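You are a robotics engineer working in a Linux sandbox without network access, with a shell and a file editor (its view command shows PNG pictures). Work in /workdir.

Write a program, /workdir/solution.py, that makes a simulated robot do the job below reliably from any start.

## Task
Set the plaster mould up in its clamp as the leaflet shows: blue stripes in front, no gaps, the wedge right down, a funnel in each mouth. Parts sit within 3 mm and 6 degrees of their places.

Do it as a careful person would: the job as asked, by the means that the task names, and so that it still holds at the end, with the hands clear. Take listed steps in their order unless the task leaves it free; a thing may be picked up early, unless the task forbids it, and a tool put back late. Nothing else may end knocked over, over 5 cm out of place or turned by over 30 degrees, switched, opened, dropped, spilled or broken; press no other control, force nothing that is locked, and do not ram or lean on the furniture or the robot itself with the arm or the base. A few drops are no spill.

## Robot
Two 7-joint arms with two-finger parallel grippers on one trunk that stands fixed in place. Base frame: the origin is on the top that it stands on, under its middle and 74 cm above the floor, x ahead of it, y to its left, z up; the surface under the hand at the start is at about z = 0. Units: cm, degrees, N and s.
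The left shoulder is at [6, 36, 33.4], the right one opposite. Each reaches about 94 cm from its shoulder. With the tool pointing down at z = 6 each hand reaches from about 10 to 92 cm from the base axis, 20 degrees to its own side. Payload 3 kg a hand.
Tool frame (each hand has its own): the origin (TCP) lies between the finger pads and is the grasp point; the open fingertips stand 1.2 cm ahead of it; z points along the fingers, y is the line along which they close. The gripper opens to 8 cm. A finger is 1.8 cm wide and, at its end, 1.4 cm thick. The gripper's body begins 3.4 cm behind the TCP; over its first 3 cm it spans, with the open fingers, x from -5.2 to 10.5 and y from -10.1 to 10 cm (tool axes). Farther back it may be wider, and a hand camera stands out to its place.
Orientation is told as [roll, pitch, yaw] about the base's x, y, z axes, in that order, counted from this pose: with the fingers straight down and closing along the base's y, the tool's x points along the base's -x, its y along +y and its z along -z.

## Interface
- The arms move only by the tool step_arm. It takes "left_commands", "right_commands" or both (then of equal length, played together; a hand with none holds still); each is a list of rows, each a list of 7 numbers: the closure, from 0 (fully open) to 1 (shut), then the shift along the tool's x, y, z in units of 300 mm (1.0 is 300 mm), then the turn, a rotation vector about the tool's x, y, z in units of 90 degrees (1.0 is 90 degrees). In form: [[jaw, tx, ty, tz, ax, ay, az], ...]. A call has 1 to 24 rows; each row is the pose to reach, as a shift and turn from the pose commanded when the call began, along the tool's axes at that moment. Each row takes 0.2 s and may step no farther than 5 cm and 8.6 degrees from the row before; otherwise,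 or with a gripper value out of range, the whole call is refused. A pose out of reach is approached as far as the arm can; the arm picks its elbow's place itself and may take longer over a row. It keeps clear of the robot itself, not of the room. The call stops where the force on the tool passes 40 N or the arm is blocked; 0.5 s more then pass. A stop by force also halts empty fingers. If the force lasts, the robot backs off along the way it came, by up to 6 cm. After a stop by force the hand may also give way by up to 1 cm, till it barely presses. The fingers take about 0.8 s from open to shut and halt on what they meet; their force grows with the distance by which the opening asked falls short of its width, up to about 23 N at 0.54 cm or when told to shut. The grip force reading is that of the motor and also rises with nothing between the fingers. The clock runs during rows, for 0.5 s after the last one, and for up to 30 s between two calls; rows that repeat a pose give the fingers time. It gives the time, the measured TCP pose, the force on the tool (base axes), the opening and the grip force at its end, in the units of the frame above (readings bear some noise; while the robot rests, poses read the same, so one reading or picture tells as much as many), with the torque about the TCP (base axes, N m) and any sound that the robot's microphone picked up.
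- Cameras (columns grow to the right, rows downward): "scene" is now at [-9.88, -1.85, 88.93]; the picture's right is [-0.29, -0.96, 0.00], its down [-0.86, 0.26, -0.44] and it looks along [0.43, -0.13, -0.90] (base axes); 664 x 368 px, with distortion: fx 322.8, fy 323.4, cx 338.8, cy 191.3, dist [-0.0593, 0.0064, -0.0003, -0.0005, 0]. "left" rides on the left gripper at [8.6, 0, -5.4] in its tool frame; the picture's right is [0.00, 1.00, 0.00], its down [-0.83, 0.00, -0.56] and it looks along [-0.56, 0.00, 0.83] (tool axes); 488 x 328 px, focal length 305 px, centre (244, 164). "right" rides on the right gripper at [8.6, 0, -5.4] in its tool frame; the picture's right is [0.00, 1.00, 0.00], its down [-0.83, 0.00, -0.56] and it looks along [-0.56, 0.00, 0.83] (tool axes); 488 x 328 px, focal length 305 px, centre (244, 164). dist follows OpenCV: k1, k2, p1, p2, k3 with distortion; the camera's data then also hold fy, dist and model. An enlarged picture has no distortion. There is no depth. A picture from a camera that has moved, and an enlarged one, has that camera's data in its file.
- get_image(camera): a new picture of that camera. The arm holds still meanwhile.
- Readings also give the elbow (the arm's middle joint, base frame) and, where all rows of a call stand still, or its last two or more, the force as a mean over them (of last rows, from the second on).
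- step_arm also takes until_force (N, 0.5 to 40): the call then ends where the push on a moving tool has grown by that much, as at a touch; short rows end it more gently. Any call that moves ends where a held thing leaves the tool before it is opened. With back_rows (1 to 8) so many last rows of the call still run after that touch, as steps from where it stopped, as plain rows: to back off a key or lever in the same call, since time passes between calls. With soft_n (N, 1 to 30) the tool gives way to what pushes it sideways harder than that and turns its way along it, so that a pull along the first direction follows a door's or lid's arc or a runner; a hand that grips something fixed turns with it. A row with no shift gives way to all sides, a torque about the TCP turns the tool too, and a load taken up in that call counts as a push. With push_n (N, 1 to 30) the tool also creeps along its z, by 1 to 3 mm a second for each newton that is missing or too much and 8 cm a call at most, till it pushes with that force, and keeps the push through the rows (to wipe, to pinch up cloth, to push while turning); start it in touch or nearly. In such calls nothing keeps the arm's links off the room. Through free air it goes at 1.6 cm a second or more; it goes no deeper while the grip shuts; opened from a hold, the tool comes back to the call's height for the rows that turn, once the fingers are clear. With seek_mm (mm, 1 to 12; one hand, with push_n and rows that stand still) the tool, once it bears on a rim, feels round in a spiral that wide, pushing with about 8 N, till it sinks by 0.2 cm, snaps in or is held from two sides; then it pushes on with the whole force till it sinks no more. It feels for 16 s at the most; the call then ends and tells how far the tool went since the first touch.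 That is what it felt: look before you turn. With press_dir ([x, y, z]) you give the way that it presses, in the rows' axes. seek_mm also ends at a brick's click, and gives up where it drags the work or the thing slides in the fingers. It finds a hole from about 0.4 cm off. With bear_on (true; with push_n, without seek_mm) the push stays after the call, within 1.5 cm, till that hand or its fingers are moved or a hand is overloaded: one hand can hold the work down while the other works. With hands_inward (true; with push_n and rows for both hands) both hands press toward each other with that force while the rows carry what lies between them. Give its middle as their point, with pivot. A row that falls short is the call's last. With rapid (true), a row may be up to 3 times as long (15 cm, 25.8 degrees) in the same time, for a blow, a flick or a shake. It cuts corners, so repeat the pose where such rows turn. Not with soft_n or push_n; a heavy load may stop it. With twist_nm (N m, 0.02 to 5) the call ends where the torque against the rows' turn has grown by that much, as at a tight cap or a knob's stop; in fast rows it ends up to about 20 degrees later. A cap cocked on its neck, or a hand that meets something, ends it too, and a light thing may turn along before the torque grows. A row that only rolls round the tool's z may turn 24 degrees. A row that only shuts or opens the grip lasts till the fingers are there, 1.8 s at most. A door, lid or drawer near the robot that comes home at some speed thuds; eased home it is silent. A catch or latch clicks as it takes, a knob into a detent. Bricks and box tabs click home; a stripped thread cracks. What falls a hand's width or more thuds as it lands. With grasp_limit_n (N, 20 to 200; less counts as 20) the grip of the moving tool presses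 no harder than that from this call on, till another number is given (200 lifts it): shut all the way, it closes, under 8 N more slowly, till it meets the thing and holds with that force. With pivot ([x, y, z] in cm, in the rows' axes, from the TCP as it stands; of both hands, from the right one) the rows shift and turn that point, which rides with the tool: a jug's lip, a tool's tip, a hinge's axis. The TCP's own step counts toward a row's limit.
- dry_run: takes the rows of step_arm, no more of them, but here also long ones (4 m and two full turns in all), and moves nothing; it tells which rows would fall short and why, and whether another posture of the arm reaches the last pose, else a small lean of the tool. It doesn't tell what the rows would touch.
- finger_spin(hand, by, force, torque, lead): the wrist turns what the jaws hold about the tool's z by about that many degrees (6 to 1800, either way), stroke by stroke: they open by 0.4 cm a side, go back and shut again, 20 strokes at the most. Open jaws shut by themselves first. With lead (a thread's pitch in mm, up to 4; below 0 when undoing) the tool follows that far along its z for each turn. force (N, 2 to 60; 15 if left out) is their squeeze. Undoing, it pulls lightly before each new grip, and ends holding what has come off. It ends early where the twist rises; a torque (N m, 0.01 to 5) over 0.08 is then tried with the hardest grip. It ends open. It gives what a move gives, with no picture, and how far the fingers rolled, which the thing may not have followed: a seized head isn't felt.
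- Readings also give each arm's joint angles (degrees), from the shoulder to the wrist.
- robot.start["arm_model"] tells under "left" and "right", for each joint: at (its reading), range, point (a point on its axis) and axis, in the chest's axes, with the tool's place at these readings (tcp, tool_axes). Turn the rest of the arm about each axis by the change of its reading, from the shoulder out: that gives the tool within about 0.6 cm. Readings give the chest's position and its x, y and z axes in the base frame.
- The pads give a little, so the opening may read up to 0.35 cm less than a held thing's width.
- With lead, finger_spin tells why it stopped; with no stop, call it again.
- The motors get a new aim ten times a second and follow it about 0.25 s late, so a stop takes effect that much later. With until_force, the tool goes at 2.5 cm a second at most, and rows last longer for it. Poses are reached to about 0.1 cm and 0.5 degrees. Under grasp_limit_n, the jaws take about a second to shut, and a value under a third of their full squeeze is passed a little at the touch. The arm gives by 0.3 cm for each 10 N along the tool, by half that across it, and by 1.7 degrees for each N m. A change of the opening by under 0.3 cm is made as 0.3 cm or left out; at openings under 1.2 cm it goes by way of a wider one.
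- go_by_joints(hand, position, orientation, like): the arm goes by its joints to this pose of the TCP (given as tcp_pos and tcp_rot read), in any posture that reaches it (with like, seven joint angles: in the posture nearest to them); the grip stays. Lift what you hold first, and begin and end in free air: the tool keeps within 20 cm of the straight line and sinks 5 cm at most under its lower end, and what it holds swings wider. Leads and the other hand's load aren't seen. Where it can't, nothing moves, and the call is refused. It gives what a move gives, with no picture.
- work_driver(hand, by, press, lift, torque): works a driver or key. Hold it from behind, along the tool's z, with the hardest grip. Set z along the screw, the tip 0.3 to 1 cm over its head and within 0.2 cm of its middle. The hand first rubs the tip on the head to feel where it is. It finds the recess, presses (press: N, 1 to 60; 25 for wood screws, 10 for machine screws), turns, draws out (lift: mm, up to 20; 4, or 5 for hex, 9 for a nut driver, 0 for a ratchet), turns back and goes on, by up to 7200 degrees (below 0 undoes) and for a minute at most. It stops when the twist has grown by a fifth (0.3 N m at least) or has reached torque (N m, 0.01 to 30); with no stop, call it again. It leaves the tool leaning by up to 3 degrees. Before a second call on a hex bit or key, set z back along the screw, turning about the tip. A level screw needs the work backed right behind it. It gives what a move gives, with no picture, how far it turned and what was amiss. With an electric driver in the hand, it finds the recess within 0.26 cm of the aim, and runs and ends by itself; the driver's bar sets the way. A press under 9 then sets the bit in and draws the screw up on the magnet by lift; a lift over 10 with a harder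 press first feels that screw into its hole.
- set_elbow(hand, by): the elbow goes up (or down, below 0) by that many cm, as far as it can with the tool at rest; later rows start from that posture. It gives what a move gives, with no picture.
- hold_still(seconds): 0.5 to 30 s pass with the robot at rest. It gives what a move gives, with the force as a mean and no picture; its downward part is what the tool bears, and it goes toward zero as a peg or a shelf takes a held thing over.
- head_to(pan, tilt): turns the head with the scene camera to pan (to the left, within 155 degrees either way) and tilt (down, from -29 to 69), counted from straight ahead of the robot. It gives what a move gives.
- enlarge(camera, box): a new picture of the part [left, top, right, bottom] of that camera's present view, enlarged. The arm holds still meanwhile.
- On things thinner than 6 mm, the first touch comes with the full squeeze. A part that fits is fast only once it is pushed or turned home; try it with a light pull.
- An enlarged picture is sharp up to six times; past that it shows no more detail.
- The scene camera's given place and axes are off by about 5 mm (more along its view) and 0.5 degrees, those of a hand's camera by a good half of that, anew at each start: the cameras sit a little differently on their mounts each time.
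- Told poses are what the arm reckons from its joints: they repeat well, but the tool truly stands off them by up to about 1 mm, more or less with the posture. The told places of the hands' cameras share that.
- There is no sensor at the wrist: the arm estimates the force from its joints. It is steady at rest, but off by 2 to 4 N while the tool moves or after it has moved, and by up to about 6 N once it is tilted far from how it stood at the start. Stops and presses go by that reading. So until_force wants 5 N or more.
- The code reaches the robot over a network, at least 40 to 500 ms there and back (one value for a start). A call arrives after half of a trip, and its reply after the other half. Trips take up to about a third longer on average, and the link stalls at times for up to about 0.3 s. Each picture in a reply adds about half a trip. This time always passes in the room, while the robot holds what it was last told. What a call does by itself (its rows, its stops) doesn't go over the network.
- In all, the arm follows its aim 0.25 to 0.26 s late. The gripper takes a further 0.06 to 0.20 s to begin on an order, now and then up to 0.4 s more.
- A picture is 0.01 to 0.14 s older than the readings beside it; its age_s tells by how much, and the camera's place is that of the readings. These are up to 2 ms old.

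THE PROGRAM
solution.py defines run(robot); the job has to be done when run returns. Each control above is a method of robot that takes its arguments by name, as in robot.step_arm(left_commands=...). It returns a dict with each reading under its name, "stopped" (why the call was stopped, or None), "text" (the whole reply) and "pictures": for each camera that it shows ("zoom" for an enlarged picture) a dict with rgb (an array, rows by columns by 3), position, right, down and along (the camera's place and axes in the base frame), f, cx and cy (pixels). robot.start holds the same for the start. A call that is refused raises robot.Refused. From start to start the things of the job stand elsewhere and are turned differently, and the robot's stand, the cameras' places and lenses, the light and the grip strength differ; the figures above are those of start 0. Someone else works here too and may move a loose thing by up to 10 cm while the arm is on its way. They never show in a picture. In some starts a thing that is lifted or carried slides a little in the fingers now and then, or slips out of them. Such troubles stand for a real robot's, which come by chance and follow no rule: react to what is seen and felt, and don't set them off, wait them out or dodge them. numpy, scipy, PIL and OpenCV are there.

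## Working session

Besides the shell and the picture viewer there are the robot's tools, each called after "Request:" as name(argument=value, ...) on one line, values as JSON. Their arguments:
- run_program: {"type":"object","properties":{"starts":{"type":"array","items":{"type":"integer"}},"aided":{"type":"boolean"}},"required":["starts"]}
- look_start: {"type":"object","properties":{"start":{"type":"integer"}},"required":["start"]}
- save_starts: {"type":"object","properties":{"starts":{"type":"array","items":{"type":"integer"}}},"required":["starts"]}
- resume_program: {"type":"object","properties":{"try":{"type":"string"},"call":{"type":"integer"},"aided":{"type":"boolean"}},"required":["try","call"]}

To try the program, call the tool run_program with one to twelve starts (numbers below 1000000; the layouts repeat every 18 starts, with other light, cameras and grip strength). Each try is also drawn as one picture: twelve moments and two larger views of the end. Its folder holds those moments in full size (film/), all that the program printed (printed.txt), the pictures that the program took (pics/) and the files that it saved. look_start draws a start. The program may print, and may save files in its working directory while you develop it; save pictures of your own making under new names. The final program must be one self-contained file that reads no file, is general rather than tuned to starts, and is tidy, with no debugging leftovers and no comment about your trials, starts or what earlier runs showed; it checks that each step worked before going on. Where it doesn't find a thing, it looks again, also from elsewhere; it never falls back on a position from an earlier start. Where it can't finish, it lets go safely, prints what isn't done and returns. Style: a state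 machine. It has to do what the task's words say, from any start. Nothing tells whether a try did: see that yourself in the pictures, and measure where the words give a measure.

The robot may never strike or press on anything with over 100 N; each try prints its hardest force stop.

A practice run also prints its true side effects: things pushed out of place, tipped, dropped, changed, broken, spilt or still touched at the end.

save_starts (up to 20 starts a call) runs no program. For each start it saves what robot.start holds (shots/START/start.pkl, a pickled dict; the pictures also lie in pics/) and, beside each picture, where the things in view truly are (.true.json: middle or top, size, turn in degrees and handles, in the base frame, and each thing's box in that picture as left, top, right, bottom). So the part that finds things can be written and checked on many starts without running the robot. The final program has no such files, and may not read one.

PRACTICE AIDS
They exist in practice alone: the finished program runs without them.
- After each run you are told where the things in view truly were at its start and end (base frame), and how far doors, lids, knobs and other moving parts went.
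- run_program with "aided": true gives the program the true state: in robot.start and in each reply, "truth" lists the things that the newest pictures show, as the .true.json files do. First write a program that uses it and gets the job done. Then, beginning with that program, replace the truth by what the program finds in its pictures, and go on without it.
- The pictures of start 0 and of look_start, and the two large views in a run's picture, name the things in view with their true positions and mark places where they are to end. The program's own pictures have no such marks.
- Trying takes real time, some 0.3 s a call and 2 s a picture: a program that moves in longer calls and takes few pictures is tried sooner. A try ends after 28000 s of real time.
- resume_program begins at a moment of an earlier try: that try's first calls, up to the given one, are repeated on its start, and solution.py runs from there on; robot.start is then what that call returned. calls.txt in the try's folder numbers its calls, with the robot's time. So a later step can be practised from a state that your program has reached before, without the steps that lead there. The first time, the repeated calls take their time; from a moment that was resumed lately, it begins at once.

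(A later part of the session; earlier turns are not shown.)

```bash
cd /workdir && cat src/30_shapes.py src/35_parts.py src/50_body.py && cat dev/debug.py dev/p1.py
```

```text
# ---------------------------------------------------------------- shapes

def brick(x0, x1, y0, y1, z0, z1):
    return np.array(list(itertools.product((x0, x1), (y0, y1), (z0, z1))), float)


def prism(profile, half_width):
    return np.array([(x, y, z) for x, z in profile for y in (-half_width, half_width)], float)


def arc(radius, z, x=0.0, start=0, end=360):
    a = np.radians(np.arange(start, end + 1, 15))
    return np.stack([x + radius * np.cos(a), radius * np.sin(a), np.full(len(a), z)], 1)


def lathe(*profile):
    return np.vstack([arc(radius, z)[:-1] for radius, z in profile])


def bounds(points):
    return np.stack([points.min(0), points.max(0)], 1)


class Shape:
    """A body of convex solids as a camera sees it: points along its edges and points on its skin."""

    def __init__(self, solids, lines=(), hollow=lambda points: np.zeros(len(points), bool), spacing=0.3):
        hulls = [ConvexHull(solid) for solid in solids]
        self.planes = [np.unique(hull.equations.round(5), axis=0) for hull in hulls]
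        self.corners = np.vstack(solids)
        self.centre = bounds(self.corners).mean(1)
        self.radius = np.linalg.norm(self.corners - self.centre, axis=1).max()
        edges = self.sample([edge for hull in hulls for edge in self.edges_of(hull)], spacing)
        points, normals = edges[:, 0], edges[:, 2:]
        first, second = (self.contains(points + 0.05 * unit(normals[:, i] - normals[:, 1 - i])) for i in (0, 1))
        outside = self.contains(points + 0.05 * unit(normals.sum(1)))
        drawn = [(a, b, normal, normal) for line, normal in lines for a, b in zip(line, line[1:])]
        marks = self.sample(drawn, spacing)
        edges = np.concatenate([edges[~(outside | first | second | hollow(points))], marks])
        self.points, self.tangents, self.normals = edges[:, 0], edges[:, 1], edges[:, 2:]
        self.drawn = np.arange(len(edges)) >= len(edges) - len(marks)
        self.sharp = self.drawn | ((self.normals[:, 0] * self.normals[:, 1]).sum(1) < 0.85)
        skin, facing = self.scatter(hulls)
        keep = ~self.contains(skin + 0.02 * facing) & ~hollow(skin)
        self.skin, self.skin_normals = skin[keep], facing[keep]

    @staticmethod
    def edges_of(hull):
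        for i, neighbours in enumerate(hull.neighbors):
            for j in neighbours[neighbours > i]:
                if hull.equations[i, :3] @ hull.equations[j, :3] < 0.9999:
                    a, b = hull.points[np.intersect1d(hull.simplices[i], hull.simplices[j])]
                    yield a, b, hull.equations[i, :3], hull.equations[j, :3]

    @staticmethod
    def sample(edges, spacing):
        rows = []
        for a, b, *normals in edges:
            count = max(1, round(np.linalg.norm(b - a) / spacing))
            rows += [(a + (b - a) * (i + 0.5) / count, unit(b - a), *normals) for i in range(count)]
        return np.array(rows).reshape(-1, 4, 3)

    @staticmethod
    def scatter(hulls, count=600):
        triangles = np.concatenate([hull.points[hull.simplices] for hull in hulls])
        normals = np.concatenate([hull.equations[:, :3] for hull in hulls])
        areas = np.linalg.norm(np.cross(triangles[:, 1] - triangles[:, 0], triangles[:, 2] - triangles[:, 0]), axis=1)
        dice = np.random.default_rng(0)
        chosen = dice.choice(len(areas), count, p=areas / areas.sum())
        return np.einsum("ni,nij->nj", dice.dirichlet([1.5] * 3, count), triangles[chosen]), normals[chosen]

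    def contains(self, points):
        return np.any([(points @ p[:, :3].T + p[:, 3]).max(1) < 1e-3 for p in self.planes], axis=0)

    def hides(self, points, eye):
        """Whether the body lies between each point and the eye."""
        rays = eye - points
        near = np.linalg.norm(np.cross(self.centre - points, unit(rays)), axis=1) < self.radius
        hidden = np.zeros(len(points), bool)
        for planes in self.planes if near.any() else ():
            height = points[near] @ planes[:, :3].T + planes[:, 3] + 0.02
            slope = rays[near] @ planes[:, :3].T + 1e-9
            enters = np.where(slope < 0, -height / slope, 0).max(1, initial=0)
            hidden[near] |= enters < np.where(slope > 0, -height / slope, 1).min(1, initial=1)
        return hidden
# ---------------------------------------------------------------- the things of the job
# Their frames follow the leaflet: x runs from the plain post to the slanted one, y to the back, z up.

WIDTH, HEIGHT, FLOOR = 5.6, 7.8, 1.2
END, MIDDLE, PAD = 3.0, 4.2, 2.0
MOUTH, STRIPE, ROUNDING = 0.85, 4.45, 0.045
CAVITY = ((MOUTH, HEIGHT), (MOUTH, 5.8), (1.5, 3.3), (1.5, 2.9), (0.9, 1.2))
WEDGE_PROFILE = ((0, 0), (1.56, 0), (2.85, 10.4), (0, 10.4))
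FUNNEL_SPOUT, FUNNEL_BOWL = ((0.55, 0), (0.75, 0.35), (0.75, 1.3)), ((1.15, 1.3), (1.75, 2.6), (1.75, 4.0))


@dataclass(eq=False)
class Kind:
    name: str
    colour: str
    shape: Shape
    boxes: Boxes


@dataclass(eq=False)
class Thing:
    kind: Kind
    pose: np.ndarray

    @property
    def centre(self):
        return apply(self.pose, self.kind.shape.centre)

    @property
    def boxes(self):
        return self.kind.boxes.at(self.pose)


def plain_kind(name, colour, solids, **details):
    return Kind(name, colour, Shape(solids, **details), Boxes.spanning(*map(bounds, solids)))


def mould_kind(name, thickness, open_sides):
    lines = []
    for side in open_sides:
        outline = [(y, z) for y, z in CAVITY] + [(-y, z) for y, z in CAVITY[::-1]]
        lines += [(np.array([(side * thickness / 2, y, z) for y, z in outline]), side * EX),
                  (arc(MOUTH, HEIGHT, side * thickness / 2, 90 * side, 90 * side + 180), EZ)]

    def hollow(points):
        radii, heights = np.array(CAVITY[::-1]).T
        radius = np.interp(points[:, 2], heights, radii, left=0)
        return np.any([np.hypot(points[:, 0] - side * thickness / 2, points[:, 1]) < radius for side in open_sides], 0)

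    body = brick(-thickness / 2, thickness / 2, -WIDTH / 2, WIDTH / 2, 0, HEIGHT)
    return plain_kind(name, "cream", [body], lines=lines, hollow=hollow)


def funnel_kind():
    bowl = Boxes.spanning((-1.75, 1.75, -0.7, 0.7, 1.5, 4.0))
    boxes = [Boxes.spanning((-0.6, 0.6, -0.6, 0.6, 0, 1.5))] + [bowl.at(frame(rotation=turn(EZ, 45 * i))) for i in range(4)]
    shape = Shape([lathe(*FUNNEL_SPOUT), lathe(*FUNNEL_BOWL)], lines=[(arc(1.57, 4.0), EZ)])
    return Kind("funnel", "yellow", shape, Boxes.joined(boxes))


def clamp_kind():
    rail = prism(((2.88, FLOOR), (3.6, FLOOR), (3.6, 2.0), (3.1, 2.0), (2.88, 1.65)), 11.15)[:, [1, 0, 2]] + 11.17 * EX
    slanted_post = prism(((22.35, FLOOR), (23.0, 6.6), (23.33, 7.2), (25.35, 7.2), (25.35, FLOOR)), 3.35)
    return plain_kind("clamp", "slate", [
        brick(-2, 25.35, -4, 4, 0, FLOOR), rail, rail * (1, -1, 1), brick(-2, 0, -3.35, 3.35, FLOOR, 7.7),
        slanted_post, brick(-4.1, -2, -2, 2, 0, 0.45), brick(25.35, 27.5, -2, 2, 0, 0.45)], spacing=0.5)


def leaflet_kind():
    lean = frame((0, 0, 0.75), turn(EX, -30))
    sheet = apply(lean, brick(-21, 21, 0, 0.1, 0, 29.7))
    return Kind("leaflet", "paper", Shape([sheet], spacing=1.0), Boxes.spanning((-21, 21, 0, 15, 0, 29.7)).at(lean))


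KEYED_END = mould_kind("keyed mould end", END, [1])
MIDDLE_PIECE = mould_kind("middle mould piece", MIDDLE, [1, -1])
SOCKETED_END = mould_kind("socketed mould end", END, [-1])
BLOCK = plain_kind("pressure block", "brown", [
    brick(*np.array([-PAD / 2, PAD / 2, -WIDTH / 2, WIDTH / 2, 0, 7.0]) + ROUNDING * np.tile([1, -1], 3))])
WEDGE = plain_kind("wedge", "red", [prism(WEDGE_PROFILE, 2.2)])
FUNNEL = funnel_kind()
CLAMP = clamp_kind()
STAND = plain_kind("funnel stand", "wood", [brick(-11.77, 11.77, -2.8, 2.8, 0, 2.2)], spacing=0.5)
LEAFLET = leaflet_kind()

ENDS, MOULD_KINDS = (KEYED_END, SOCKETED_END), (KEYED_END, MIDDLE_PIECE, SOCKETED_END)


def about(point, axis, degrees):
    """A turn about the axis through the point, or a stack of them."""
    return frame(point) @ frame(rotation=turn(unit(axis), degrees)) @ frame(np.negative(point))


def flips(kind):
    return np.array([frame()] + [about(kind.shape.centre, axis, 180) for axis in np.eye(3)])


def symmetries(kind):
    """The turns, in its own frame, after which a thing is as good as before."""
    return about((0, 0, 0), EZ, np.arange(0, 360, 15)) if kind is FUNNEL else flips(kind) if kind is BLOCK else frame()[None]


def lookalikes(thing):
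    """The thing itself and whatever could be mistaken for it at the same place."""
    if thing.kind is WEDGE:
        tip, top = np.mean(WEDGE_PROFILE[:2], 0), np.mean(WEDGE_PROFILE[2:], 0)
        return [thing, Thing(WEDGE, thing.pose @ about((tip[0], 0, 0), (top[0] - tip[0], 0, top[1]), 180))]
    if thing.kind in MOULD_KINDS:
        return [Thing(kind, thing.pose @ flip) for kind in (ENDS if thing.kind in ENDS else [thing.kind]) for flip in flips(kind)]
    return [thing]
# ---------------------------------------------------------------- the robot's own body

HAND_CAMERA = frame((8.6, 0, -5.4), turn(EY, -34.2) @ turn(EZ, 90))
FULLY_OPEN, FINGERTIP = 8.0, 1.2
LOOKOUT, ASIDE = np.array([15.0, -35, 0, 115, 0, 95, -20]), np.array([-10.0, -35, 0, 115, 0, 95, -20])
MAST = plain_kind("camera mast", "", [
    brick(-5.2, 5.2, -5.2, 5.2, 0, 8), brick(-12, 8, -3, 3, 8, 12.5), brick(-5, 2, -2.2, 2.2, 12.5, 28),
    brick(-11, -1, -2.2, 2.2, 28, 50), brick(-16, -8, -2.5, 2.5, 50, 80)], spacing=5)
ARM_BASE = plain_kind("arm base", "", [
    brick(-15.5, 7.2, -9.5, 9.5, 0, 3), brick(-13, 6.5, -7.5, 7.5, 3, 14), brick(-6.5, 6.5, -6.5, 6.5, 14, 30)], spacing=5)


def hand_boxes(width):
    """The gripper with its camera and wrist, in the tool frame."""
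    half = width / 2
    return Boxes.spanning(
        (-0.9, 0.9, half, half + 1.4, -2.0, FINGERTIP), (-0.9, 0.9, -half - 1.4, -half, -2.0, FINGERTIP),
        (-1.05, 1.05, half, half + 2.5, -3.4, -1.4), (-1.05, 1.05, -half - 2.5, -half, -3.4, -1.4),
        (-2.0, 2.0, -10.2, 10.2, -11.0, -3.4), (-5.2, -2.0, -1.7, 1.7, -8.2, -4.5), (8.0, 11.0, -1.3, 1.3, -8.5, -5.0),
        (2.0, 9.0, -0.7, 0.7, -10.0, -7.0), (-4.5, 4.5, -10.0, 10.0, -15.5, -11.0))


def finger_balls(tool, width):
    balls = np.array([(0, side * (width / 2 + out), z, radius) for side in (-1, 1)
                      for out, z, radius in ((0.8, 0.5, 1.35), (0.8, -0.7, 1.35), (1.4, -2.2, 1.8), (1.4, -3.8, 2.0))])
    return np.c_[apply(tool, balls[:, :3]), balls[:, 3]]


def arm_balls(chain, angles):
    """Balls (x, y, z, radius) that cover an arm from its shoulder to its flange, for a stack of postures."""
    links = chain.links(angles)
    elbow, wrist = (apply(links[..., i, :, :], chain.points[i][None]) for i in (3, 4))
    flange = apply(links[..., 6, :, :] @ chain.tool, [(0, 0, -16), (0, 0, -23)])
    shoulder = apply(links[..., 0, :, :], chain.shoulder + np.array([[-6], [0], [6]]) * chain.axes[1])
    upper = chain.shoulder + np.array([[0.25], [0.5], [0.75], [1.0]]) * (elbow - chain.shoulder)
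    fore = elbow + np.array([[0.2], [0.4], [0.6], [0.8], [1.0]]) * (wrist - elbow)
    centres = np.concatenate([shoulder, upper, fore, flange], -2)
    radii = np.array([7.5, 7.5, 7.5, 8.0, 8.0, 9.0, 10.0, 9.0, 8.0, 9.5, 10.5, 9.0, 6.0, 7.5])
    return np.concatenate([centres, np.broadcast_to(radii[:, None], (*centres.shape[:-1], 1))], -1)
import time as _t, pickle as _p, traceback as _tb
np.set_printoptions(precision=2,suppress=True,linewidth=200)
_F=open('log.txt','w'); _N=[0,0]; _J=[None]; _VIEWS=[]; _TR=[None]
def L(*a): print(*a,file=_F,flush=True)
_print=print
def print(*a,**k):
    if 'file' in k: return _print(*a,**k)
    _print('!!',*a,file=_F,flush=True); _T.append((len(_J[0].bench.done),' '.join(map(str,a)).replace('Trouble: ','').replace('the ','')[:70]))
    if len(_T)>4 and len(set(_T[-5:]))==1 and 'slid' not in _T[-1][1]: raise RuntimeError('loop')
_T=[]
_call=Rig.call
def call(self,c,**a):
    _N[0]+=1
    try: r=_call(self,c,**a)
    except Trouble as e: L('  REFUSED',_N[0],e); raise
    if r.get('truth'): _TR[0]=r['truth']
    if c in('step_arm','go_by_joints'):
        h=a.get('hand') or ('left' if 'left_commands' in a else 'right'); o={k:v for k,v in a.items() if k in('until_force','push_n','soft_n')}
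        d='' if c!='step_arm' else np.array(a[h+'_commands'][-1][1:4])*30
        dq=np.abs(np.array(a['like'])-r[h+'_joint angles']).max().round() if 'like' in a else ''
        L(f"  #{_N[0]} t{r['clock']:.0f} {c[:4]} {h[0]} {d}{dq} {o or ''} p{r[h+'_tcp_pos']} r{r[h+'_tcp_rot']} F{r[h+'_force']} w{r[h+'_gripper_width']} {r['stopped'] or ''}", r['text'][:300].replace('\n','|') if r['stopped'] and _N[1]<0 else '')
    return r
Rig.call=call
_look=Hand.look
def look(self):
    v=_look(self); v.n=_N[0]; _VIEWS.append(v); v.truth=_TR[0]; L(f"  #{_N[0]} look F{self.reading('force')} p{self.reading('tcp_pos')}"); return v
Hand.look=look
def rel(t):
    b=_J[0].bench; T=inverse(b.clamp.pose)@t.pose
    return f"{t.kind.name[:6]}{T[:3,3]}{Rotation.from_matrix(T[:3,:3]).as_euler('xyz',degrees=True).round(1)}"
def vs_truth(t):
    c=[x for x in _TR[0] or [] if np.linalg.norm(t.centre-x['centre'])<3]
    if not c: return ''
    x=min(c,key=lambda x:np.linalg.norm(t.centre-x['centre'])); e=t.centre+(0.15*t.pose[:3,0] if t.kind in(KEYED_END,MIDDLE_PIECE) else 0)-x['centre']
    return f" ERR{e} dyaw{(heading(t.pose)-x['yaw']+180)%360-180:.1f} {x['name'][:6]} tilt{x['tilt']}"
def _wrap(name):
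    f=getattr(Job,name)
    def g(self,*a):
        _J[0]=self; t0=_t.time()
        if name not in('check_hold','calibrate'): L(f'== {name} #{_N[0]}')
        g0=self.move.grasp if self.move else None; c0=self.bench.clamp.pose if self.bench.clamp else None
        was=a[0].eye.calibrated if name=='calibrate' else False
        try: r=f(self,*a)
        finally:
            if name=='check_hold': m=self.move; d=inverse(m.grasp)@g0; L('   hold d',d[:3,3],rotation_vector(d[:3,:3]).round(1),vs_truth(m.thing))
            for v in _VIEWS:
                if not hasattr(v,'things'): v.things=[(t.kind.name,t.pose) for t in self.bench.things()[3:]]; v.state=name; v.mount=v.eye.mount
        m=self.move
        if name=='calibrate' and not was: L('  mount',a[0].side,a[0].eye.mount,'clamp',self.bench.clamp.pose[:3,3],round(heading(self.bench.clamp.pose),2))
        if name=='survey':
            for t in self.bench.props+self.bench.loose: L('  ',rel(t))
        if name in('choose','replan') and m: L(f"  {_t.time()-t0:.0f}s step{STEPS.index(self.step)} {m.hand.side} {rel(m.thing)} final={m.final} cost{m.cost:.1f} grasp{m.grasp[:3,3]} z{m.grasp[:3,2]} x{m.grasp[:3,0]}")
        if name in('examine','approach'): L('  ',rel(m.thing),vs_truth(m.thing))
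        if name in('lower','verify'): L('   clamp',self.bench.clamp.pose[:3,3],round(heading(self.bench.clamp.pose),2))
        return r
    setattr(Job,name,g)
for _n in 'survey choose examine approach grip carry put_aside lower slide release press verify inspect recover replan finish give_up check_hold calibrate'.split(): _wrap(_n)
def _logged(name,fmt):
    f=globals()[name]
    def g(*a,**k):
        r=f(*a,**k); s=fmt(a,r)
        if s: L('   ',name,s)
        return r
    globals()[name]=g
import sys as _s
_logged('calibrate_on',lambda a,r:f'{r[1]:.2f} n{len(a[2])}')
_logged('identify',lambda a,r:f'{r[0].kind.name} margin {r[1]:.1f}')
_logged('agreement',lambda a,r:f'{a[0].kind.name} {r:.2f}' if _s._getframe(2).f_code.co_name in('examine','approach','verify','calibrate','sound') else '')
_logged('in_place',lambda a,r:f'{rel(a[0])} {mismatch(*a[:2]):.2f} {r} {vs_truth(a[0])}')
_run=run
def run(robot):
    t0=_t.time()
    try: _run(robot)
    except Exception: _print(_tb.format_exc()[-500:] if 'loop' not in _tb.format_exc()[-20:] else 'LOOP')
    finally:
        _p.dump([dict(n=v.n,jpg=cv2.imencode('.jpg',v.image[:,:,::-1].clip(0,255).astype('uint8'),[1,95])[1],told=v.told,focal=v.focal,middle=v.middle,size=v.size,balls=v.robot_balls,mount=getattr(v,'mount',v.eye.mount),table=v.eye.table,things=getattr(v,'things',[]),state=getattr(v,'state',''),truth=v.truth) for v in _VIEWS],open('views.pkl','wb'))
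        j=_J[0]; _print(f'calls {_N[0]} done {len(j.bench.done)} troubles {j.troubles} moves {j.moves} real {_t.time()-t0:.0f}s',*(f'|{k[0]}:{k[1]}x{n}' for k,n in Counter(_T).items()))
from data import *
from d4 import SC,KK
class FH:
    def __init__(s,rig,side): s.rig,s.side,s.chain,s.angles=rig,side,CH[side],ASIDE
    def shuns(s,p): return False
    @property
    def pose(s): return s.chain.tool_pose(s.angles)
    @property
    def other(s): return next(h for h in s.rig.hands if h is not s)
class FR:
    def __init__(s): s.hands=[FH(s,h) for h in HANDS]
def bench(k):
    th=[Thing(KK[n],p) for n,p in SC[k][0]]; rig=FR(); B=Bench(rig); B.clamp=th[0]; B.surveyed=True
    B.props=[t for t in th if t.kind in(LEAFLET,STAND)]
    B.loose=[x for x in map(truth_thing,SC[k][1]) if x and x.kind not in(LEAFLET,STAND)]+[t for t in th if t.kind is FUNNEL and t.pose[2,2]<.9]
    return rig,B
def lean(T): return np.degrees(np.arccos(-T[2,2].clip(-1,1)))
def one(k):
    rig,B=bench(k); line=f'{k:2d} '; t0=time.time()
    for st in STEPS:
        for n in range(4):
            c=[t for t in B.loose if t.kind is st.kind]; ly=[t for t in c if t.pose[2,2]<.9]
            res=B.plan(rig.hands,ly or c,st)
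            if not res: line+=f'{st.kind.name[:2]}--NONE{c[0].centre.round().astype(int)} '; t=c[0]; break
            t=res.thing; h=res.hand
            if distance(res.goal,B.placed(st).pose)<7.1 and t.kind is st.kind:
                if res.cost>5 or n: line+=f'{st.kind.name[:2]}{h.side[0].upper()}{res.cost:.1f}/{lean(t.pose@res.grasp):.0f} '
                break
            line+=f'[{t.kind.name[:2]}{h.side[0].upper()}{res.cost:.1f}/{lean(t.pose@res.grasp):.0f} {t.centre[:2].round().astype(int)}->{res.goal[:2,3].round().astype(int)}]'; t.pose=res.goal
        B.loose.remove(t if t.kind is st.kind else c[0]); B.done.append(st)
    return line+f'{time.time()-t0:.0f}s'
if __name__=='__main__':
    from multiprocessing import Pool
    with Pool(2) as p:
        for r in p.imap(one,eval(sys.argv[1]) if len(sys.argv)>1 else sorted(SC)): print(r,flush=True)
```

Request:
run_program(starts=[10], aided=true)

```text
start 10: the program ran to its end; ended at 804 s after 499 calls; force stops 0; side effects: none; picture: runs/016_start10/film.png
truly, at the start (base frame, cm): keyed mould end middle [20.6, 21.5, 3.9], turned 164.0 degrees; middle mould piece middle [36.1, -27.9, 3.9], turned 103.0 degrees; middle mould piece middle [29.6, 20.4, 3.9], turned -140.0 degrees; middle mould piece middle [46.8, -25.2, 3.9], turned 160.0 degrees; socketed mould end middle [38.2, 21.1, 3.9], turned -163.0 degrees; pressure block middle [23.9, -27.8, 3.5], turned -109.0 degrees; red wedge middle [26.1, -15.6, 5.7], turned -76.0 degrees; slip funnel middle [21.4, 2.7, 2.9], turned -76.0 degrees; slip funnel middle [22.6, -1.8, 2.9], turned -76.0 degrees; slip funnel middle [23.7, -6.3, 2.9], turned -76.0 degrees; slip funnel middle [24.8, -10.7, 2.9], turned -76.0 degrees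; leaflet middle [63.2, -2.5, 13.3], turned -92.0 degrees; large fountain dish middle [34.5, 49.5, 1.3], turned -90.0 degrees; middle fountain dish middle [48.5, 54.5, 1.3], turned -90.0 degrees; bud spout middle [26.5, 58.0, 1.9], turned 90.0 degrees
truly, at the end (base frame, cm): keyed mould end middle [39.4, 3.9, 5.1], turned -90.0 degrees; middle mould piece middle [39.5, -8.1, 5.1], turned -89.0 degrees; middle mould piece middle [39.4, 0.3, 5.1], turned -90.0 degrees; middle mould piece middle [39.5, -3.9, 5.1], turned -90.0 degrees; socketed mould end middle [39.5, -11.6, 5.1], turned -89.0 degrees; pressure block middle [39.5, -14.1, 4.7], turned 91.0 degrees; red wedge middle [39.6, -16.5, 6.4], turned -89.0 degrees; slip funnel middle [39.4, -5.9, 9.7], turned 61.0 degrees; slip funnel middle [39.4, 2.6, 9.7], turned -38.0 degrees; slip funnel middle [39.4, -1.7, 9.7], turned 68.0 degrees; slip funnel middle [39.4, -10.2, 9.7], turned 54.0 degrees
calls 499 done 10 troubles 1 moves 11 real 719s |8:funnel slid in jaws.x1 |10:Not done: keyed mould endx1
```

View /workdir/runs/016_start10/film.png

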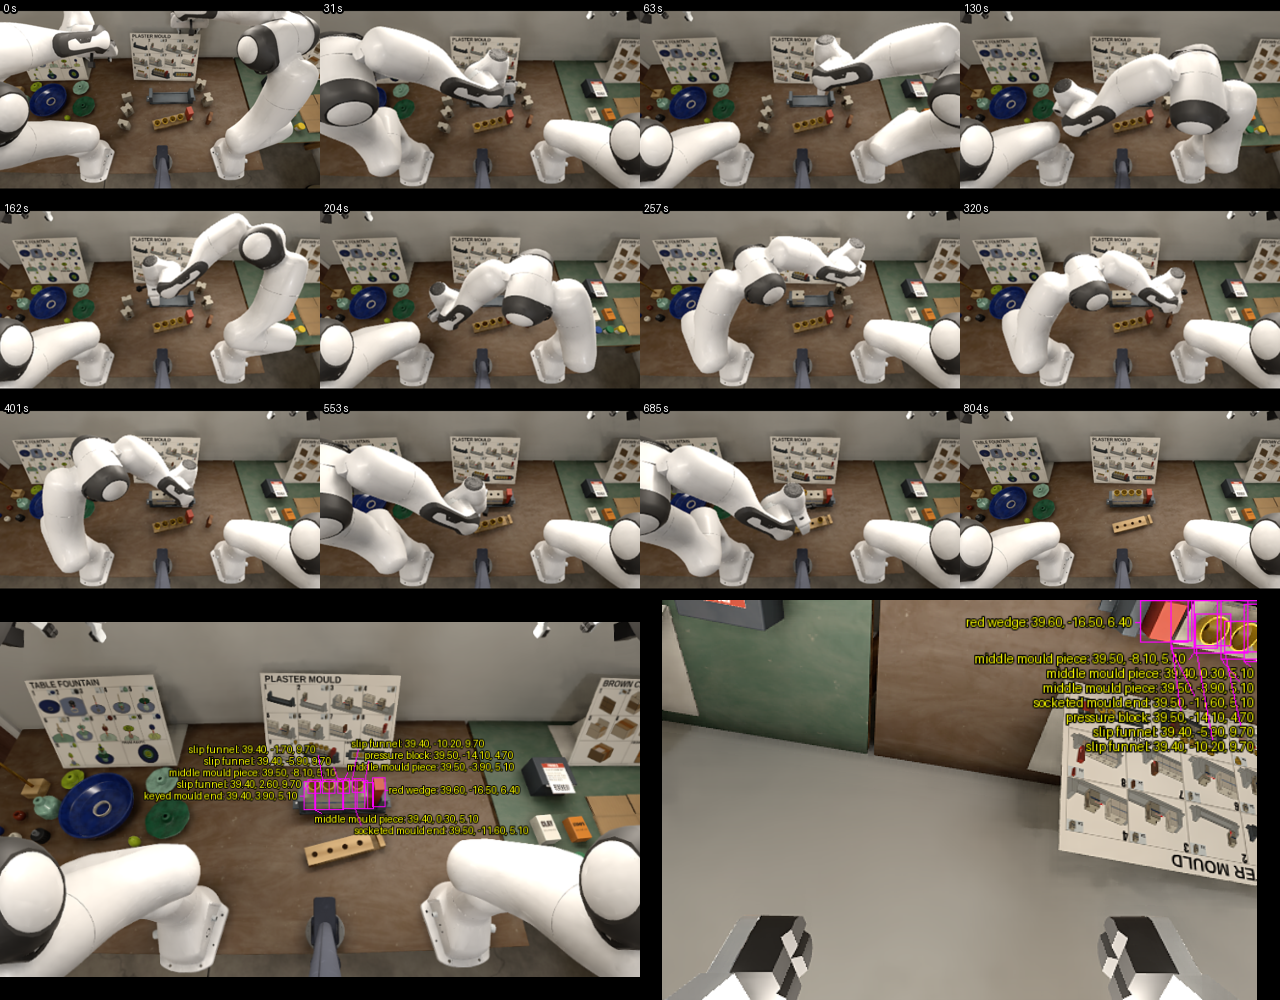

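```bash
cd /workdir/runs/016_start10 && grep -v ' look F\|identify' log.txt | awk '/step6/{s=1} s' | cut -c1-150 | awk '/step8/{n=1} /== inspect/{n=0} !n'
```

```text
  0s step6 left wedge[ 19.86 -13.83   0.37][-0.   0.  13.7] final=True cost0.2 grasp[1.31 0.   8.4 ] z[-0.09  0.   -1.  ] x[-1.    0.    0.09]
== examine #290
  #291 t476 go_b l 2.0  p[27.94, -12.54, 17.6] r[0.1, -1.9, -121.4] F[2.0, -0.6, -0.1] w7.59  
    agreement wedge 1.00
  #294 t482 go_b l 4.0  p[31.16, -18.8, 16.54] r[0.0, -13.5, 149.1] F[3.6, -0.8, 1.1] w7.59  
    agreement wedge 0.97
   wedge[ 19.9  -13.88   0.4 ][-0.2 -0.1 13.9]  ERR[-0.   -0.07  0.04] dyaw-0.1 red we tilt0
== choose #296
  1s step6 left wedge[ 19.9  -13.88   0.4 ][-0.2 -0.1 13.9] final=True cost0.9 grasp[1.31 0.   8.4 ] z[ 0.  0. -1.] x[-1.  0.  0.]
== approach #296
  #297 t488 go_b l 3.0  p[26.05, -15.56, 17.92] r[-0.3, 0.1, -75.9] F[2.4, 0.5, -0.3] w7.59  
  #298 t490 step l [0 0 0]  p[26.06, -15.56, 17.92] r[-0.3, 0.1, -76.0] F[2.3, 0.3, -0.3] w6.01  
  #299 t490 step l [ 0.01  0.02 -0.02] {'until_force': 8} p[26.06, -15.56, 17.92] r[-0.3, 0.1, -76.0] F[2.8, 0.5, -0.5] w6.01  
    agreement wedge 1.00
  #302 t496 step l [0.   0.14 8.98] {'until_force': 8} p[26.28, -15.54, 8.92] r[0.0, -0.5, -75.9] F[2.9, -2.5, -0.5] w6.01  
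    agreement wedge 1.00
  #305 t498 step l [-0.01 -0.09  0.  ] {'until_force': 8} p[26.08, -15.55, 8.92] r[-0.3, 0.0, -76.4] F[2.8, -2.3, -1.3] w6.01  
   wedge[ 19.92 -13.78   0.4 ][-0.2 -0.1 13.9]  ERR[ 0.09 -0.09  0.04] dyaw-0.1 red we tilt0
== grip #305
  #306 t500 step l [0 0 0]  p[26.1, -15.56, 8.93] r[-0.2, 0.0, -76.3] F[2.9, -2.3, -0.7] w4.42  
  #307 t502 step l [ 0.   -0.01 -2.5 ] {'until_force': 15} p[26.12, -15.51, 11.49] r[-0.2, 0.0, -76.3] F[3.9, -0.7, -1.2] w4.39  
  #308 t504 step l [ 0.   -0.02 -6.5 ]  p[26.13, -15.55, 17.95] r[-0.2, 0.0, -76.3] F[2.8, -1.7, 0.2] w4.39  
== carry #308
   hold d [-0.02  0.06  0.02] [-0.2 -0.3 -0. ]  ERR[ 0.12 -0.1  -0.04] dyaw-0.3 red we tilt0
  #311 t506 go_b l 3.0  p[26.14, -15.54, 24.97] r[-0.2, 0.0, -76.3] F[2.6, -0.5, -2.3] w4.39  
  #312 t508 go_b l 2.0  p[39.61, -16.35, 22.44] r[0.0, 0.0, -90.0] F[1.3, 0.6, -0.1] w4.39  
== lower #312
   hold d [ 0.   -0.   -0.04] [-0.   0.1 -0.1]  ERR[0.07 0.01 0.03] dyaw0.1 red we tilt0
  #315 t510 step l [-0.78 -0.08  0.  ] {'until_force': 8} p[39.49, -17.22, 22.43] r[0.0, 0.0, -90.0] F[0.9, 0.3, 0.7] w4.39  
  #316 t512 step l [0.25 0.03 2.56] {'until_force': 8} p[39.53, -16.96, 19.87] r[-0.4, 0.3, -90.0] F[3.5, -1.4, 1.7] w4.39  
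   hold d [ 0.   -0.    0.01] [ 0.  -0.1  0. ]  ERR[ 0.1  -0.09  0.07] dyaw0.0 red we tilt0
  #319 t514 step l [-0.04  0.02 -0.  ] {'until_force': 8} p[39.55, -16.96, 19.86] r[-0.3, 0.3, -90.0] F[3.6, -1.6, 1.5] w4.39  
  #320 t518 step l [0.32 0.05 6.68] {'until_force': 8} p[39.6, -16.62, 13.13] r[-0.3, 0.3, -90.0] F[2.2, -1.7, -1.3] w4.39  
   hold d [ 0. -0. -0.] [-0.1  0.6  0. ]  ERR[ 0.06 -0.01  0.07] dyaw0.0 red we tilt0
  #323 t520 step l [ 0.02 -0.04  0.  ] {'until_force': 8} p[39.6, -16.58, 13.2] r[0.0, -0.5, -90.0] F[2.9, -0.9, -2.4] w4.39  
  #324 t524 step l [ 0.17 -0.04  2.8 ] {'until_force': 8} p[39.54, -16.46, 10.38] r[-0.1, -0.5, -90.0] F[4.1, -0.8, 0.7] w4.39  
   clamp [39.62  5.6   0.11] -89.99
== release #324
  #325 t526 step l [0 0 0]  p[39.54, -16.46, 10.38] r[-0.1, -0.5, -90.5] F[3.5, 0.1, 1.3] w6.01  
  #326 t528 step l [-0.08 -0.02 -9.  ]  p[39.54, -16.44, 19.45] r[-0.1, -0.5, -90.5] F[2.6, -1.3, 0.9] w6.01  
== press #326
  #327 t529 go_b l 4.0  p[39.65, -16.44, 21.87] r[-0.1, 0.0, -90.0] F[3.8, -1.0, 0.7] w6.01  
  #328 t531 step l [0 0 0]  p[39.65, -16.45, 21.92] r[-0.1, 0.0, -90.0] F[3.4, -1.2, 0.8] w0.0  
  #329 t534 step l [ 0.02 -0.02  6.51] {'until_force': 8} p[39.59, -16.4, 15.35] r[-0.1, 0.0, -90.0] F[2.1, -1.2, 1.7] w0.0  
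  #330 t540 step l [-0.03  0.04  3.94] {'until_force': 28} p[39.62, -16.5, 12.81] r[0.0, 0.1, -89.9] F[-5.2, 7.1, 25.9] w0.0  
  #331 t542 step l [ 0.09 -0.   -9.1 ]  p[39.57, -16.33, 20.56] r[-0.1, 0.0, -90.0] F[3.1, -0.9, 0.3] w0.0  
  #332 t543 step l [0 0 0]  p[39.59, -16.34, 20.55] r[0.1, 0.0, -90.0] F[2.0, -0.4, 0.5] w7.99  
== verify #332
    in_place wedge[20.85 -0.01  1.1 ][-0.4 -1.1 -0.4] 0.29 True  ERR[ 0.02 -0.06  0.05] dyaw-0.4 red we tilt0
    agreement wedge 0.99
   clamp [39.6   5.62  0.13] -89.99
== choose #334
  4s step7 left funnel[  7.24 -17.04   0.77][ -0.   0. 120.] final=True cost1.5 grasp[0.  0.  3.7] z[-0.   -0.09 -1.  ] x[ 0.    1.   -0.09]
== examine #334
  #335 t552 go_b l 2.0  p[23.45, 1.87, 14.72] r[0.1, -1.8, -104.7] F[3.1, -0.9, -0.2] w7.99  
    agreement funnel 0.95
  #338 t557 go_b l 5.0  p[26.11, -2.68, 14.98] r[0.2, -1.8, 163.7] F[3.0, -0.4, 0.5] w7.99  
    agreement funnel 0.96
   funnel[  7.48 -17.     0.82][ -0.5   0.4 126.5]  ERR[ 0.   -0.04  0.05] dyaw112.6 slip f tilt0
== choose #340
  4s step7 left funnel[  7.48 -17.     0.82][ -0.5   0.4 126.5] final=True cost1.4 grasp[0.  0.  3.7] z[-0.02 -0.08 -1.  ] x[-0.26 -0.96  0.09]
== approach #340
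  #341 t564 go_b l 2.0  p[22.58, -1.79, 13.67] r[0.3, 5.4, 111.2] F[2.4, -0.8, -0.2] w7.99  
  #342 t566 step l [0 0 0]  p[22.58, -1.79, 13.67] r[0.3, 5.4, 111.3] F[2.6, -1.2, -0.4] w4.69  
  #343 t566 step l [ 0.04 -0.01  0.03] {'until_force': 8} p[22.59, -1.79, 13.67] r[0.3, 5.4, 111.8] F[2.6, -1.0, 0.2] w4.69  
    agreement funnel 1.00
  #346 t572 step l [-0.88 -0.01  8.98] {'until_force': 8} p[22.6, -1.9, 4.63] r[0.5, 5.8, 111.8] F[1.6, -1.7, 1.1] w4.69  
    agreement funnel 0.99
  #349 t574 step l [-0.14  0.04 -0.03] {'until_force': 8} p[22.46, -1.79, 4.61] r[0.1, 5.6, 111.5] F[2.1, -1.9, 0.9] w4.69  
   funnel[  7.43 -17.09   0.82][ -0.5   0.4 126.5]  ERR[-0.09  0.01  0.05] dyaw112.6 slip f tilt0
== grip #349
  #350 t576 step l [0 0 0]  p[22.49, -1.78, 4.61] r[0.1, 5.6, 111.5] F[1.6, -2.0, 1.3] w3.43  
  #351 t578 step l [ 0.24  0.   -2.49] {'until_force': 15} p[22.48, -1.73, 7.05] r[0.1, 5.6, 111.5] F[3.0, 0.3, 1.3] w3.43  
  #352 t579 step l [ 0.63  0.01 -6.47]  p[22.49, -1.79, 13.6] r[0.1, 5.6, 111.5] F[2.0, -1.0, 0.8] w3.43  
== carry #352
   hold d [ 0.18  0.07 -0.17] [0.2 0.5 0. ]  ERR[ 0.01 -0.17  0.19] dyaw112.5 slip f tilt0
  #355 t583 go_b l 1.0  p[39.5, 2.55, 22.98] r[-0.1, 5.1, 150.1] F[2.4, -0.2, 1.1] w3.43  
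== lower #355
   hold d [ 0.    0.   -0.01] [-0.2 -0.5  0. ]  ERR[ 0.12 -0.09  0.19] dyaw113.1 slip f tilt1
  #358 t586 step l [-0.17 -0.09 -0.02] {'until_force': 8} p[39.5, 2.79, 23.05] r[0.0, 5.1, 150.1] F[2.9, -0.7, 1.2] w3.43  
  #359 t588 step l [-0.29  0.11  2.71] {'until_force': 8} p[39.42, 2.77, 20.31] r[-0.1, 5.0, 150.1] F[3.5, -1.3, 3.4] w3.43  
   hold d [ 0. -0. -0.] [-0. -0.  0.]  ERR[ 0.13 -0.07  0.21] dyaw113.0 slip f tilt1
  #362 t590 step l [-0.03  0.05 -0.  ] {'until_force': 8} p[39.29, 2.68, 20.29] r[0.0, 5.0, 150.1] F[3.4, -0.2, 2.1] w3.43  
  #363 t594 step l [-0.54 -0.1   6.68] {'until_force': 8} p[39.49, 2.73, 13.61] r[-0.1, 5.0, 150.1] F[2.5, -1.0, 0.7] w3.43  
   hold d [-0.03 -0.01  0.03] [0.2 0.1 0. ]  ERR[ 0.09 -0.1   0.19] dyaw113.1 slip f tilt1
  #366 t596 step l [-0.1   0.07 -0.01] {'until_force': 8} p[39.32, 2.75, 13.6] r[-0.1, 5.1, 150.1] F[2.1, -1.0, 0.3] w3.43  
  #367 t600 step l [-0.19  0.02  2.81] {'until_force': 8} p[39.37, 2.67, 11.4] r[0.4, 4.9, 149.8] F[2.9, -1.8, 2.0] w3.43 stopped in row 16 (left hand
   clamp [39.46  5.59  0.06] -89.99
== release #367
  #368 t601 step l [0 0 0]  p[39.37, 2.67, 11.39] r[0.4, 4.9, 149.8] F[3.1, -1.6, 1.4] w4.72  
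  #369 t603 step l [ 0.77  0.06 -8.97]  p[39.44, 2.74, 20.41] r[0.4, 4.9, 149.8] F[3.8, 0.0, 0.1] w4.72  
== verify #369
    in_place funnel[ 3.05 -0.07  7.77][ 0.2 -0.9  5.2] 0.11 True  ERR[ 0.   -0.05  0.15] dyaw-46.7 slip f tilt0
    agreement funnel 0.98
   clamp [39.48  5.57  0.08] -89.99
== choose #371
== inspect #487
  #488 t783 go_b l 0.0  p[53.08, 16.68, 42.02] r[0.1, -3.4, -57.8] F[2.0, -0.2, 1.3] w4.72  
  #489 t786 go_b l 1.0  p[41.09, 42.17, 58.94] r[1.9, -4.8, -10.2] F[1.9, -1.7, 0.8] w4.72  
  #490 t789 go_b r 1.0  p[46.87, -19.29, 40.25] r[-9.0, -9.4, -11.0] F[-0.9, -1.0, -0.4] w7.99  
  #491 t792 go_b r 2.0  p[28.91, -0.39, 21.18] r[0.1, -15.7, -25.0] F[0.3, 0.7, 0.8] w7.99  
  #494 t796 go_b r 1.0  p[31.46, -9.08, 22.99] r[0.0, -5.9, 25.0] F[-0.2, -0.6, -0.4] w7.99  
    in_place keyed [1.17 0.1  1.21][1.  1.4 0.4] 0.37 False  ERR[0.18 0.2  0.02] dyaw0.4 keyed  tilt0
    in_place middle[ 5.17 -0.05  1.13][-0.4 -0.8  0.5] 0.15 True  ERR[ 0.12 -0.05 -0.06] dyaw0.5 middle tilt0
    agreement middle mould piece 0.60
    in_place middle[9.28 0.09 1.25][0.9 0.2 1.4] 0.18 True  ERR[ 0.08 -0.02  0.06] dyaw1.4 middle tilt0
    agreement middle mould piece 0.64
    in_place middle[13.61  0.15  1.24][ 1.4 -0.6  0.3] 0.23 True  ERR[ 0.11 -0.11  0.05] dyaw-0.7 middle tilt0
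    agreement middle mould piece 0.75
    in_place socket[17.12  0.01  1.22][ 0.5 -0.   1. ] 0.11 True  ERR[ 0.03 -0.    0.03] dyaw-0.0 socket tilt0
    agreement socketed mould end 0.88
    in_place pressu[19.59  0.06  1.24][ 0.9 -0.6  1.8] 0.19 True  ERR[0.05 0.06 0.05] dyaw-179.2 pressu tilt0
    agreement pressure block 0.98
    in_place wedge[20.61  0.08  1.16][ 0.2 -0.   0.3] 0.11 True  ERR[ 0.03 -0.01 -0.03] dyaw-0.7 red we tilt0
    agreement wedge 0.95
    in_place funnel[ 2.78 -0.15  7.76][-0.7  2.  -2.4] 0.27 True  ERR[0.02 0.07 0.07] dyaw-54.4 slip f tilt0
    agreement funnel 0.93
    in_place funnel[ 6.99 -0.26  7.71][-2.5  3.2  5.2] 0.33 True  ERR[-0.01  0.13  0.02] dyaw-152.7 slip f tilt0
    agreement funnel 0.85
    in_place funnel[11.39 -0.08  7.73][ 0.   0.7 -0. ] 0.10 True  ERR[0.07 0.01 0.04] dyaw-151.0 slip f tilt0
    agreement funnel 0.92
    in_place funnel[15.68 -0.19  7.75][-1.8  0.1  3.4] 0.21 True  ERR[0.03 0.04 0.07] dyaw-140.5 slip f tilt0
    agreement funnel 0.86
== give_up #496
  #497 t800 step l [0 0 0]  p[41.07, 42.21, 58.94] r[1.9, -4.8, -10.2] F[1.9, -1.7, 0.1] w7.99  
  #498 t801 step r [0 0 0]  p[31.46, -9.09, 22.98] r[0.0, -5.8, 24.9] F[-0.2, -0.7, -0.4] w7.99  
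!! Not done: keyed mould end
== finish #498
  #499 t804 go_b r 1.0  p[41.01, -42.25, 59.0] r[-1.4, -4.8, 10.1] F[0.2, 0.8, -1.0] w7.99  
```

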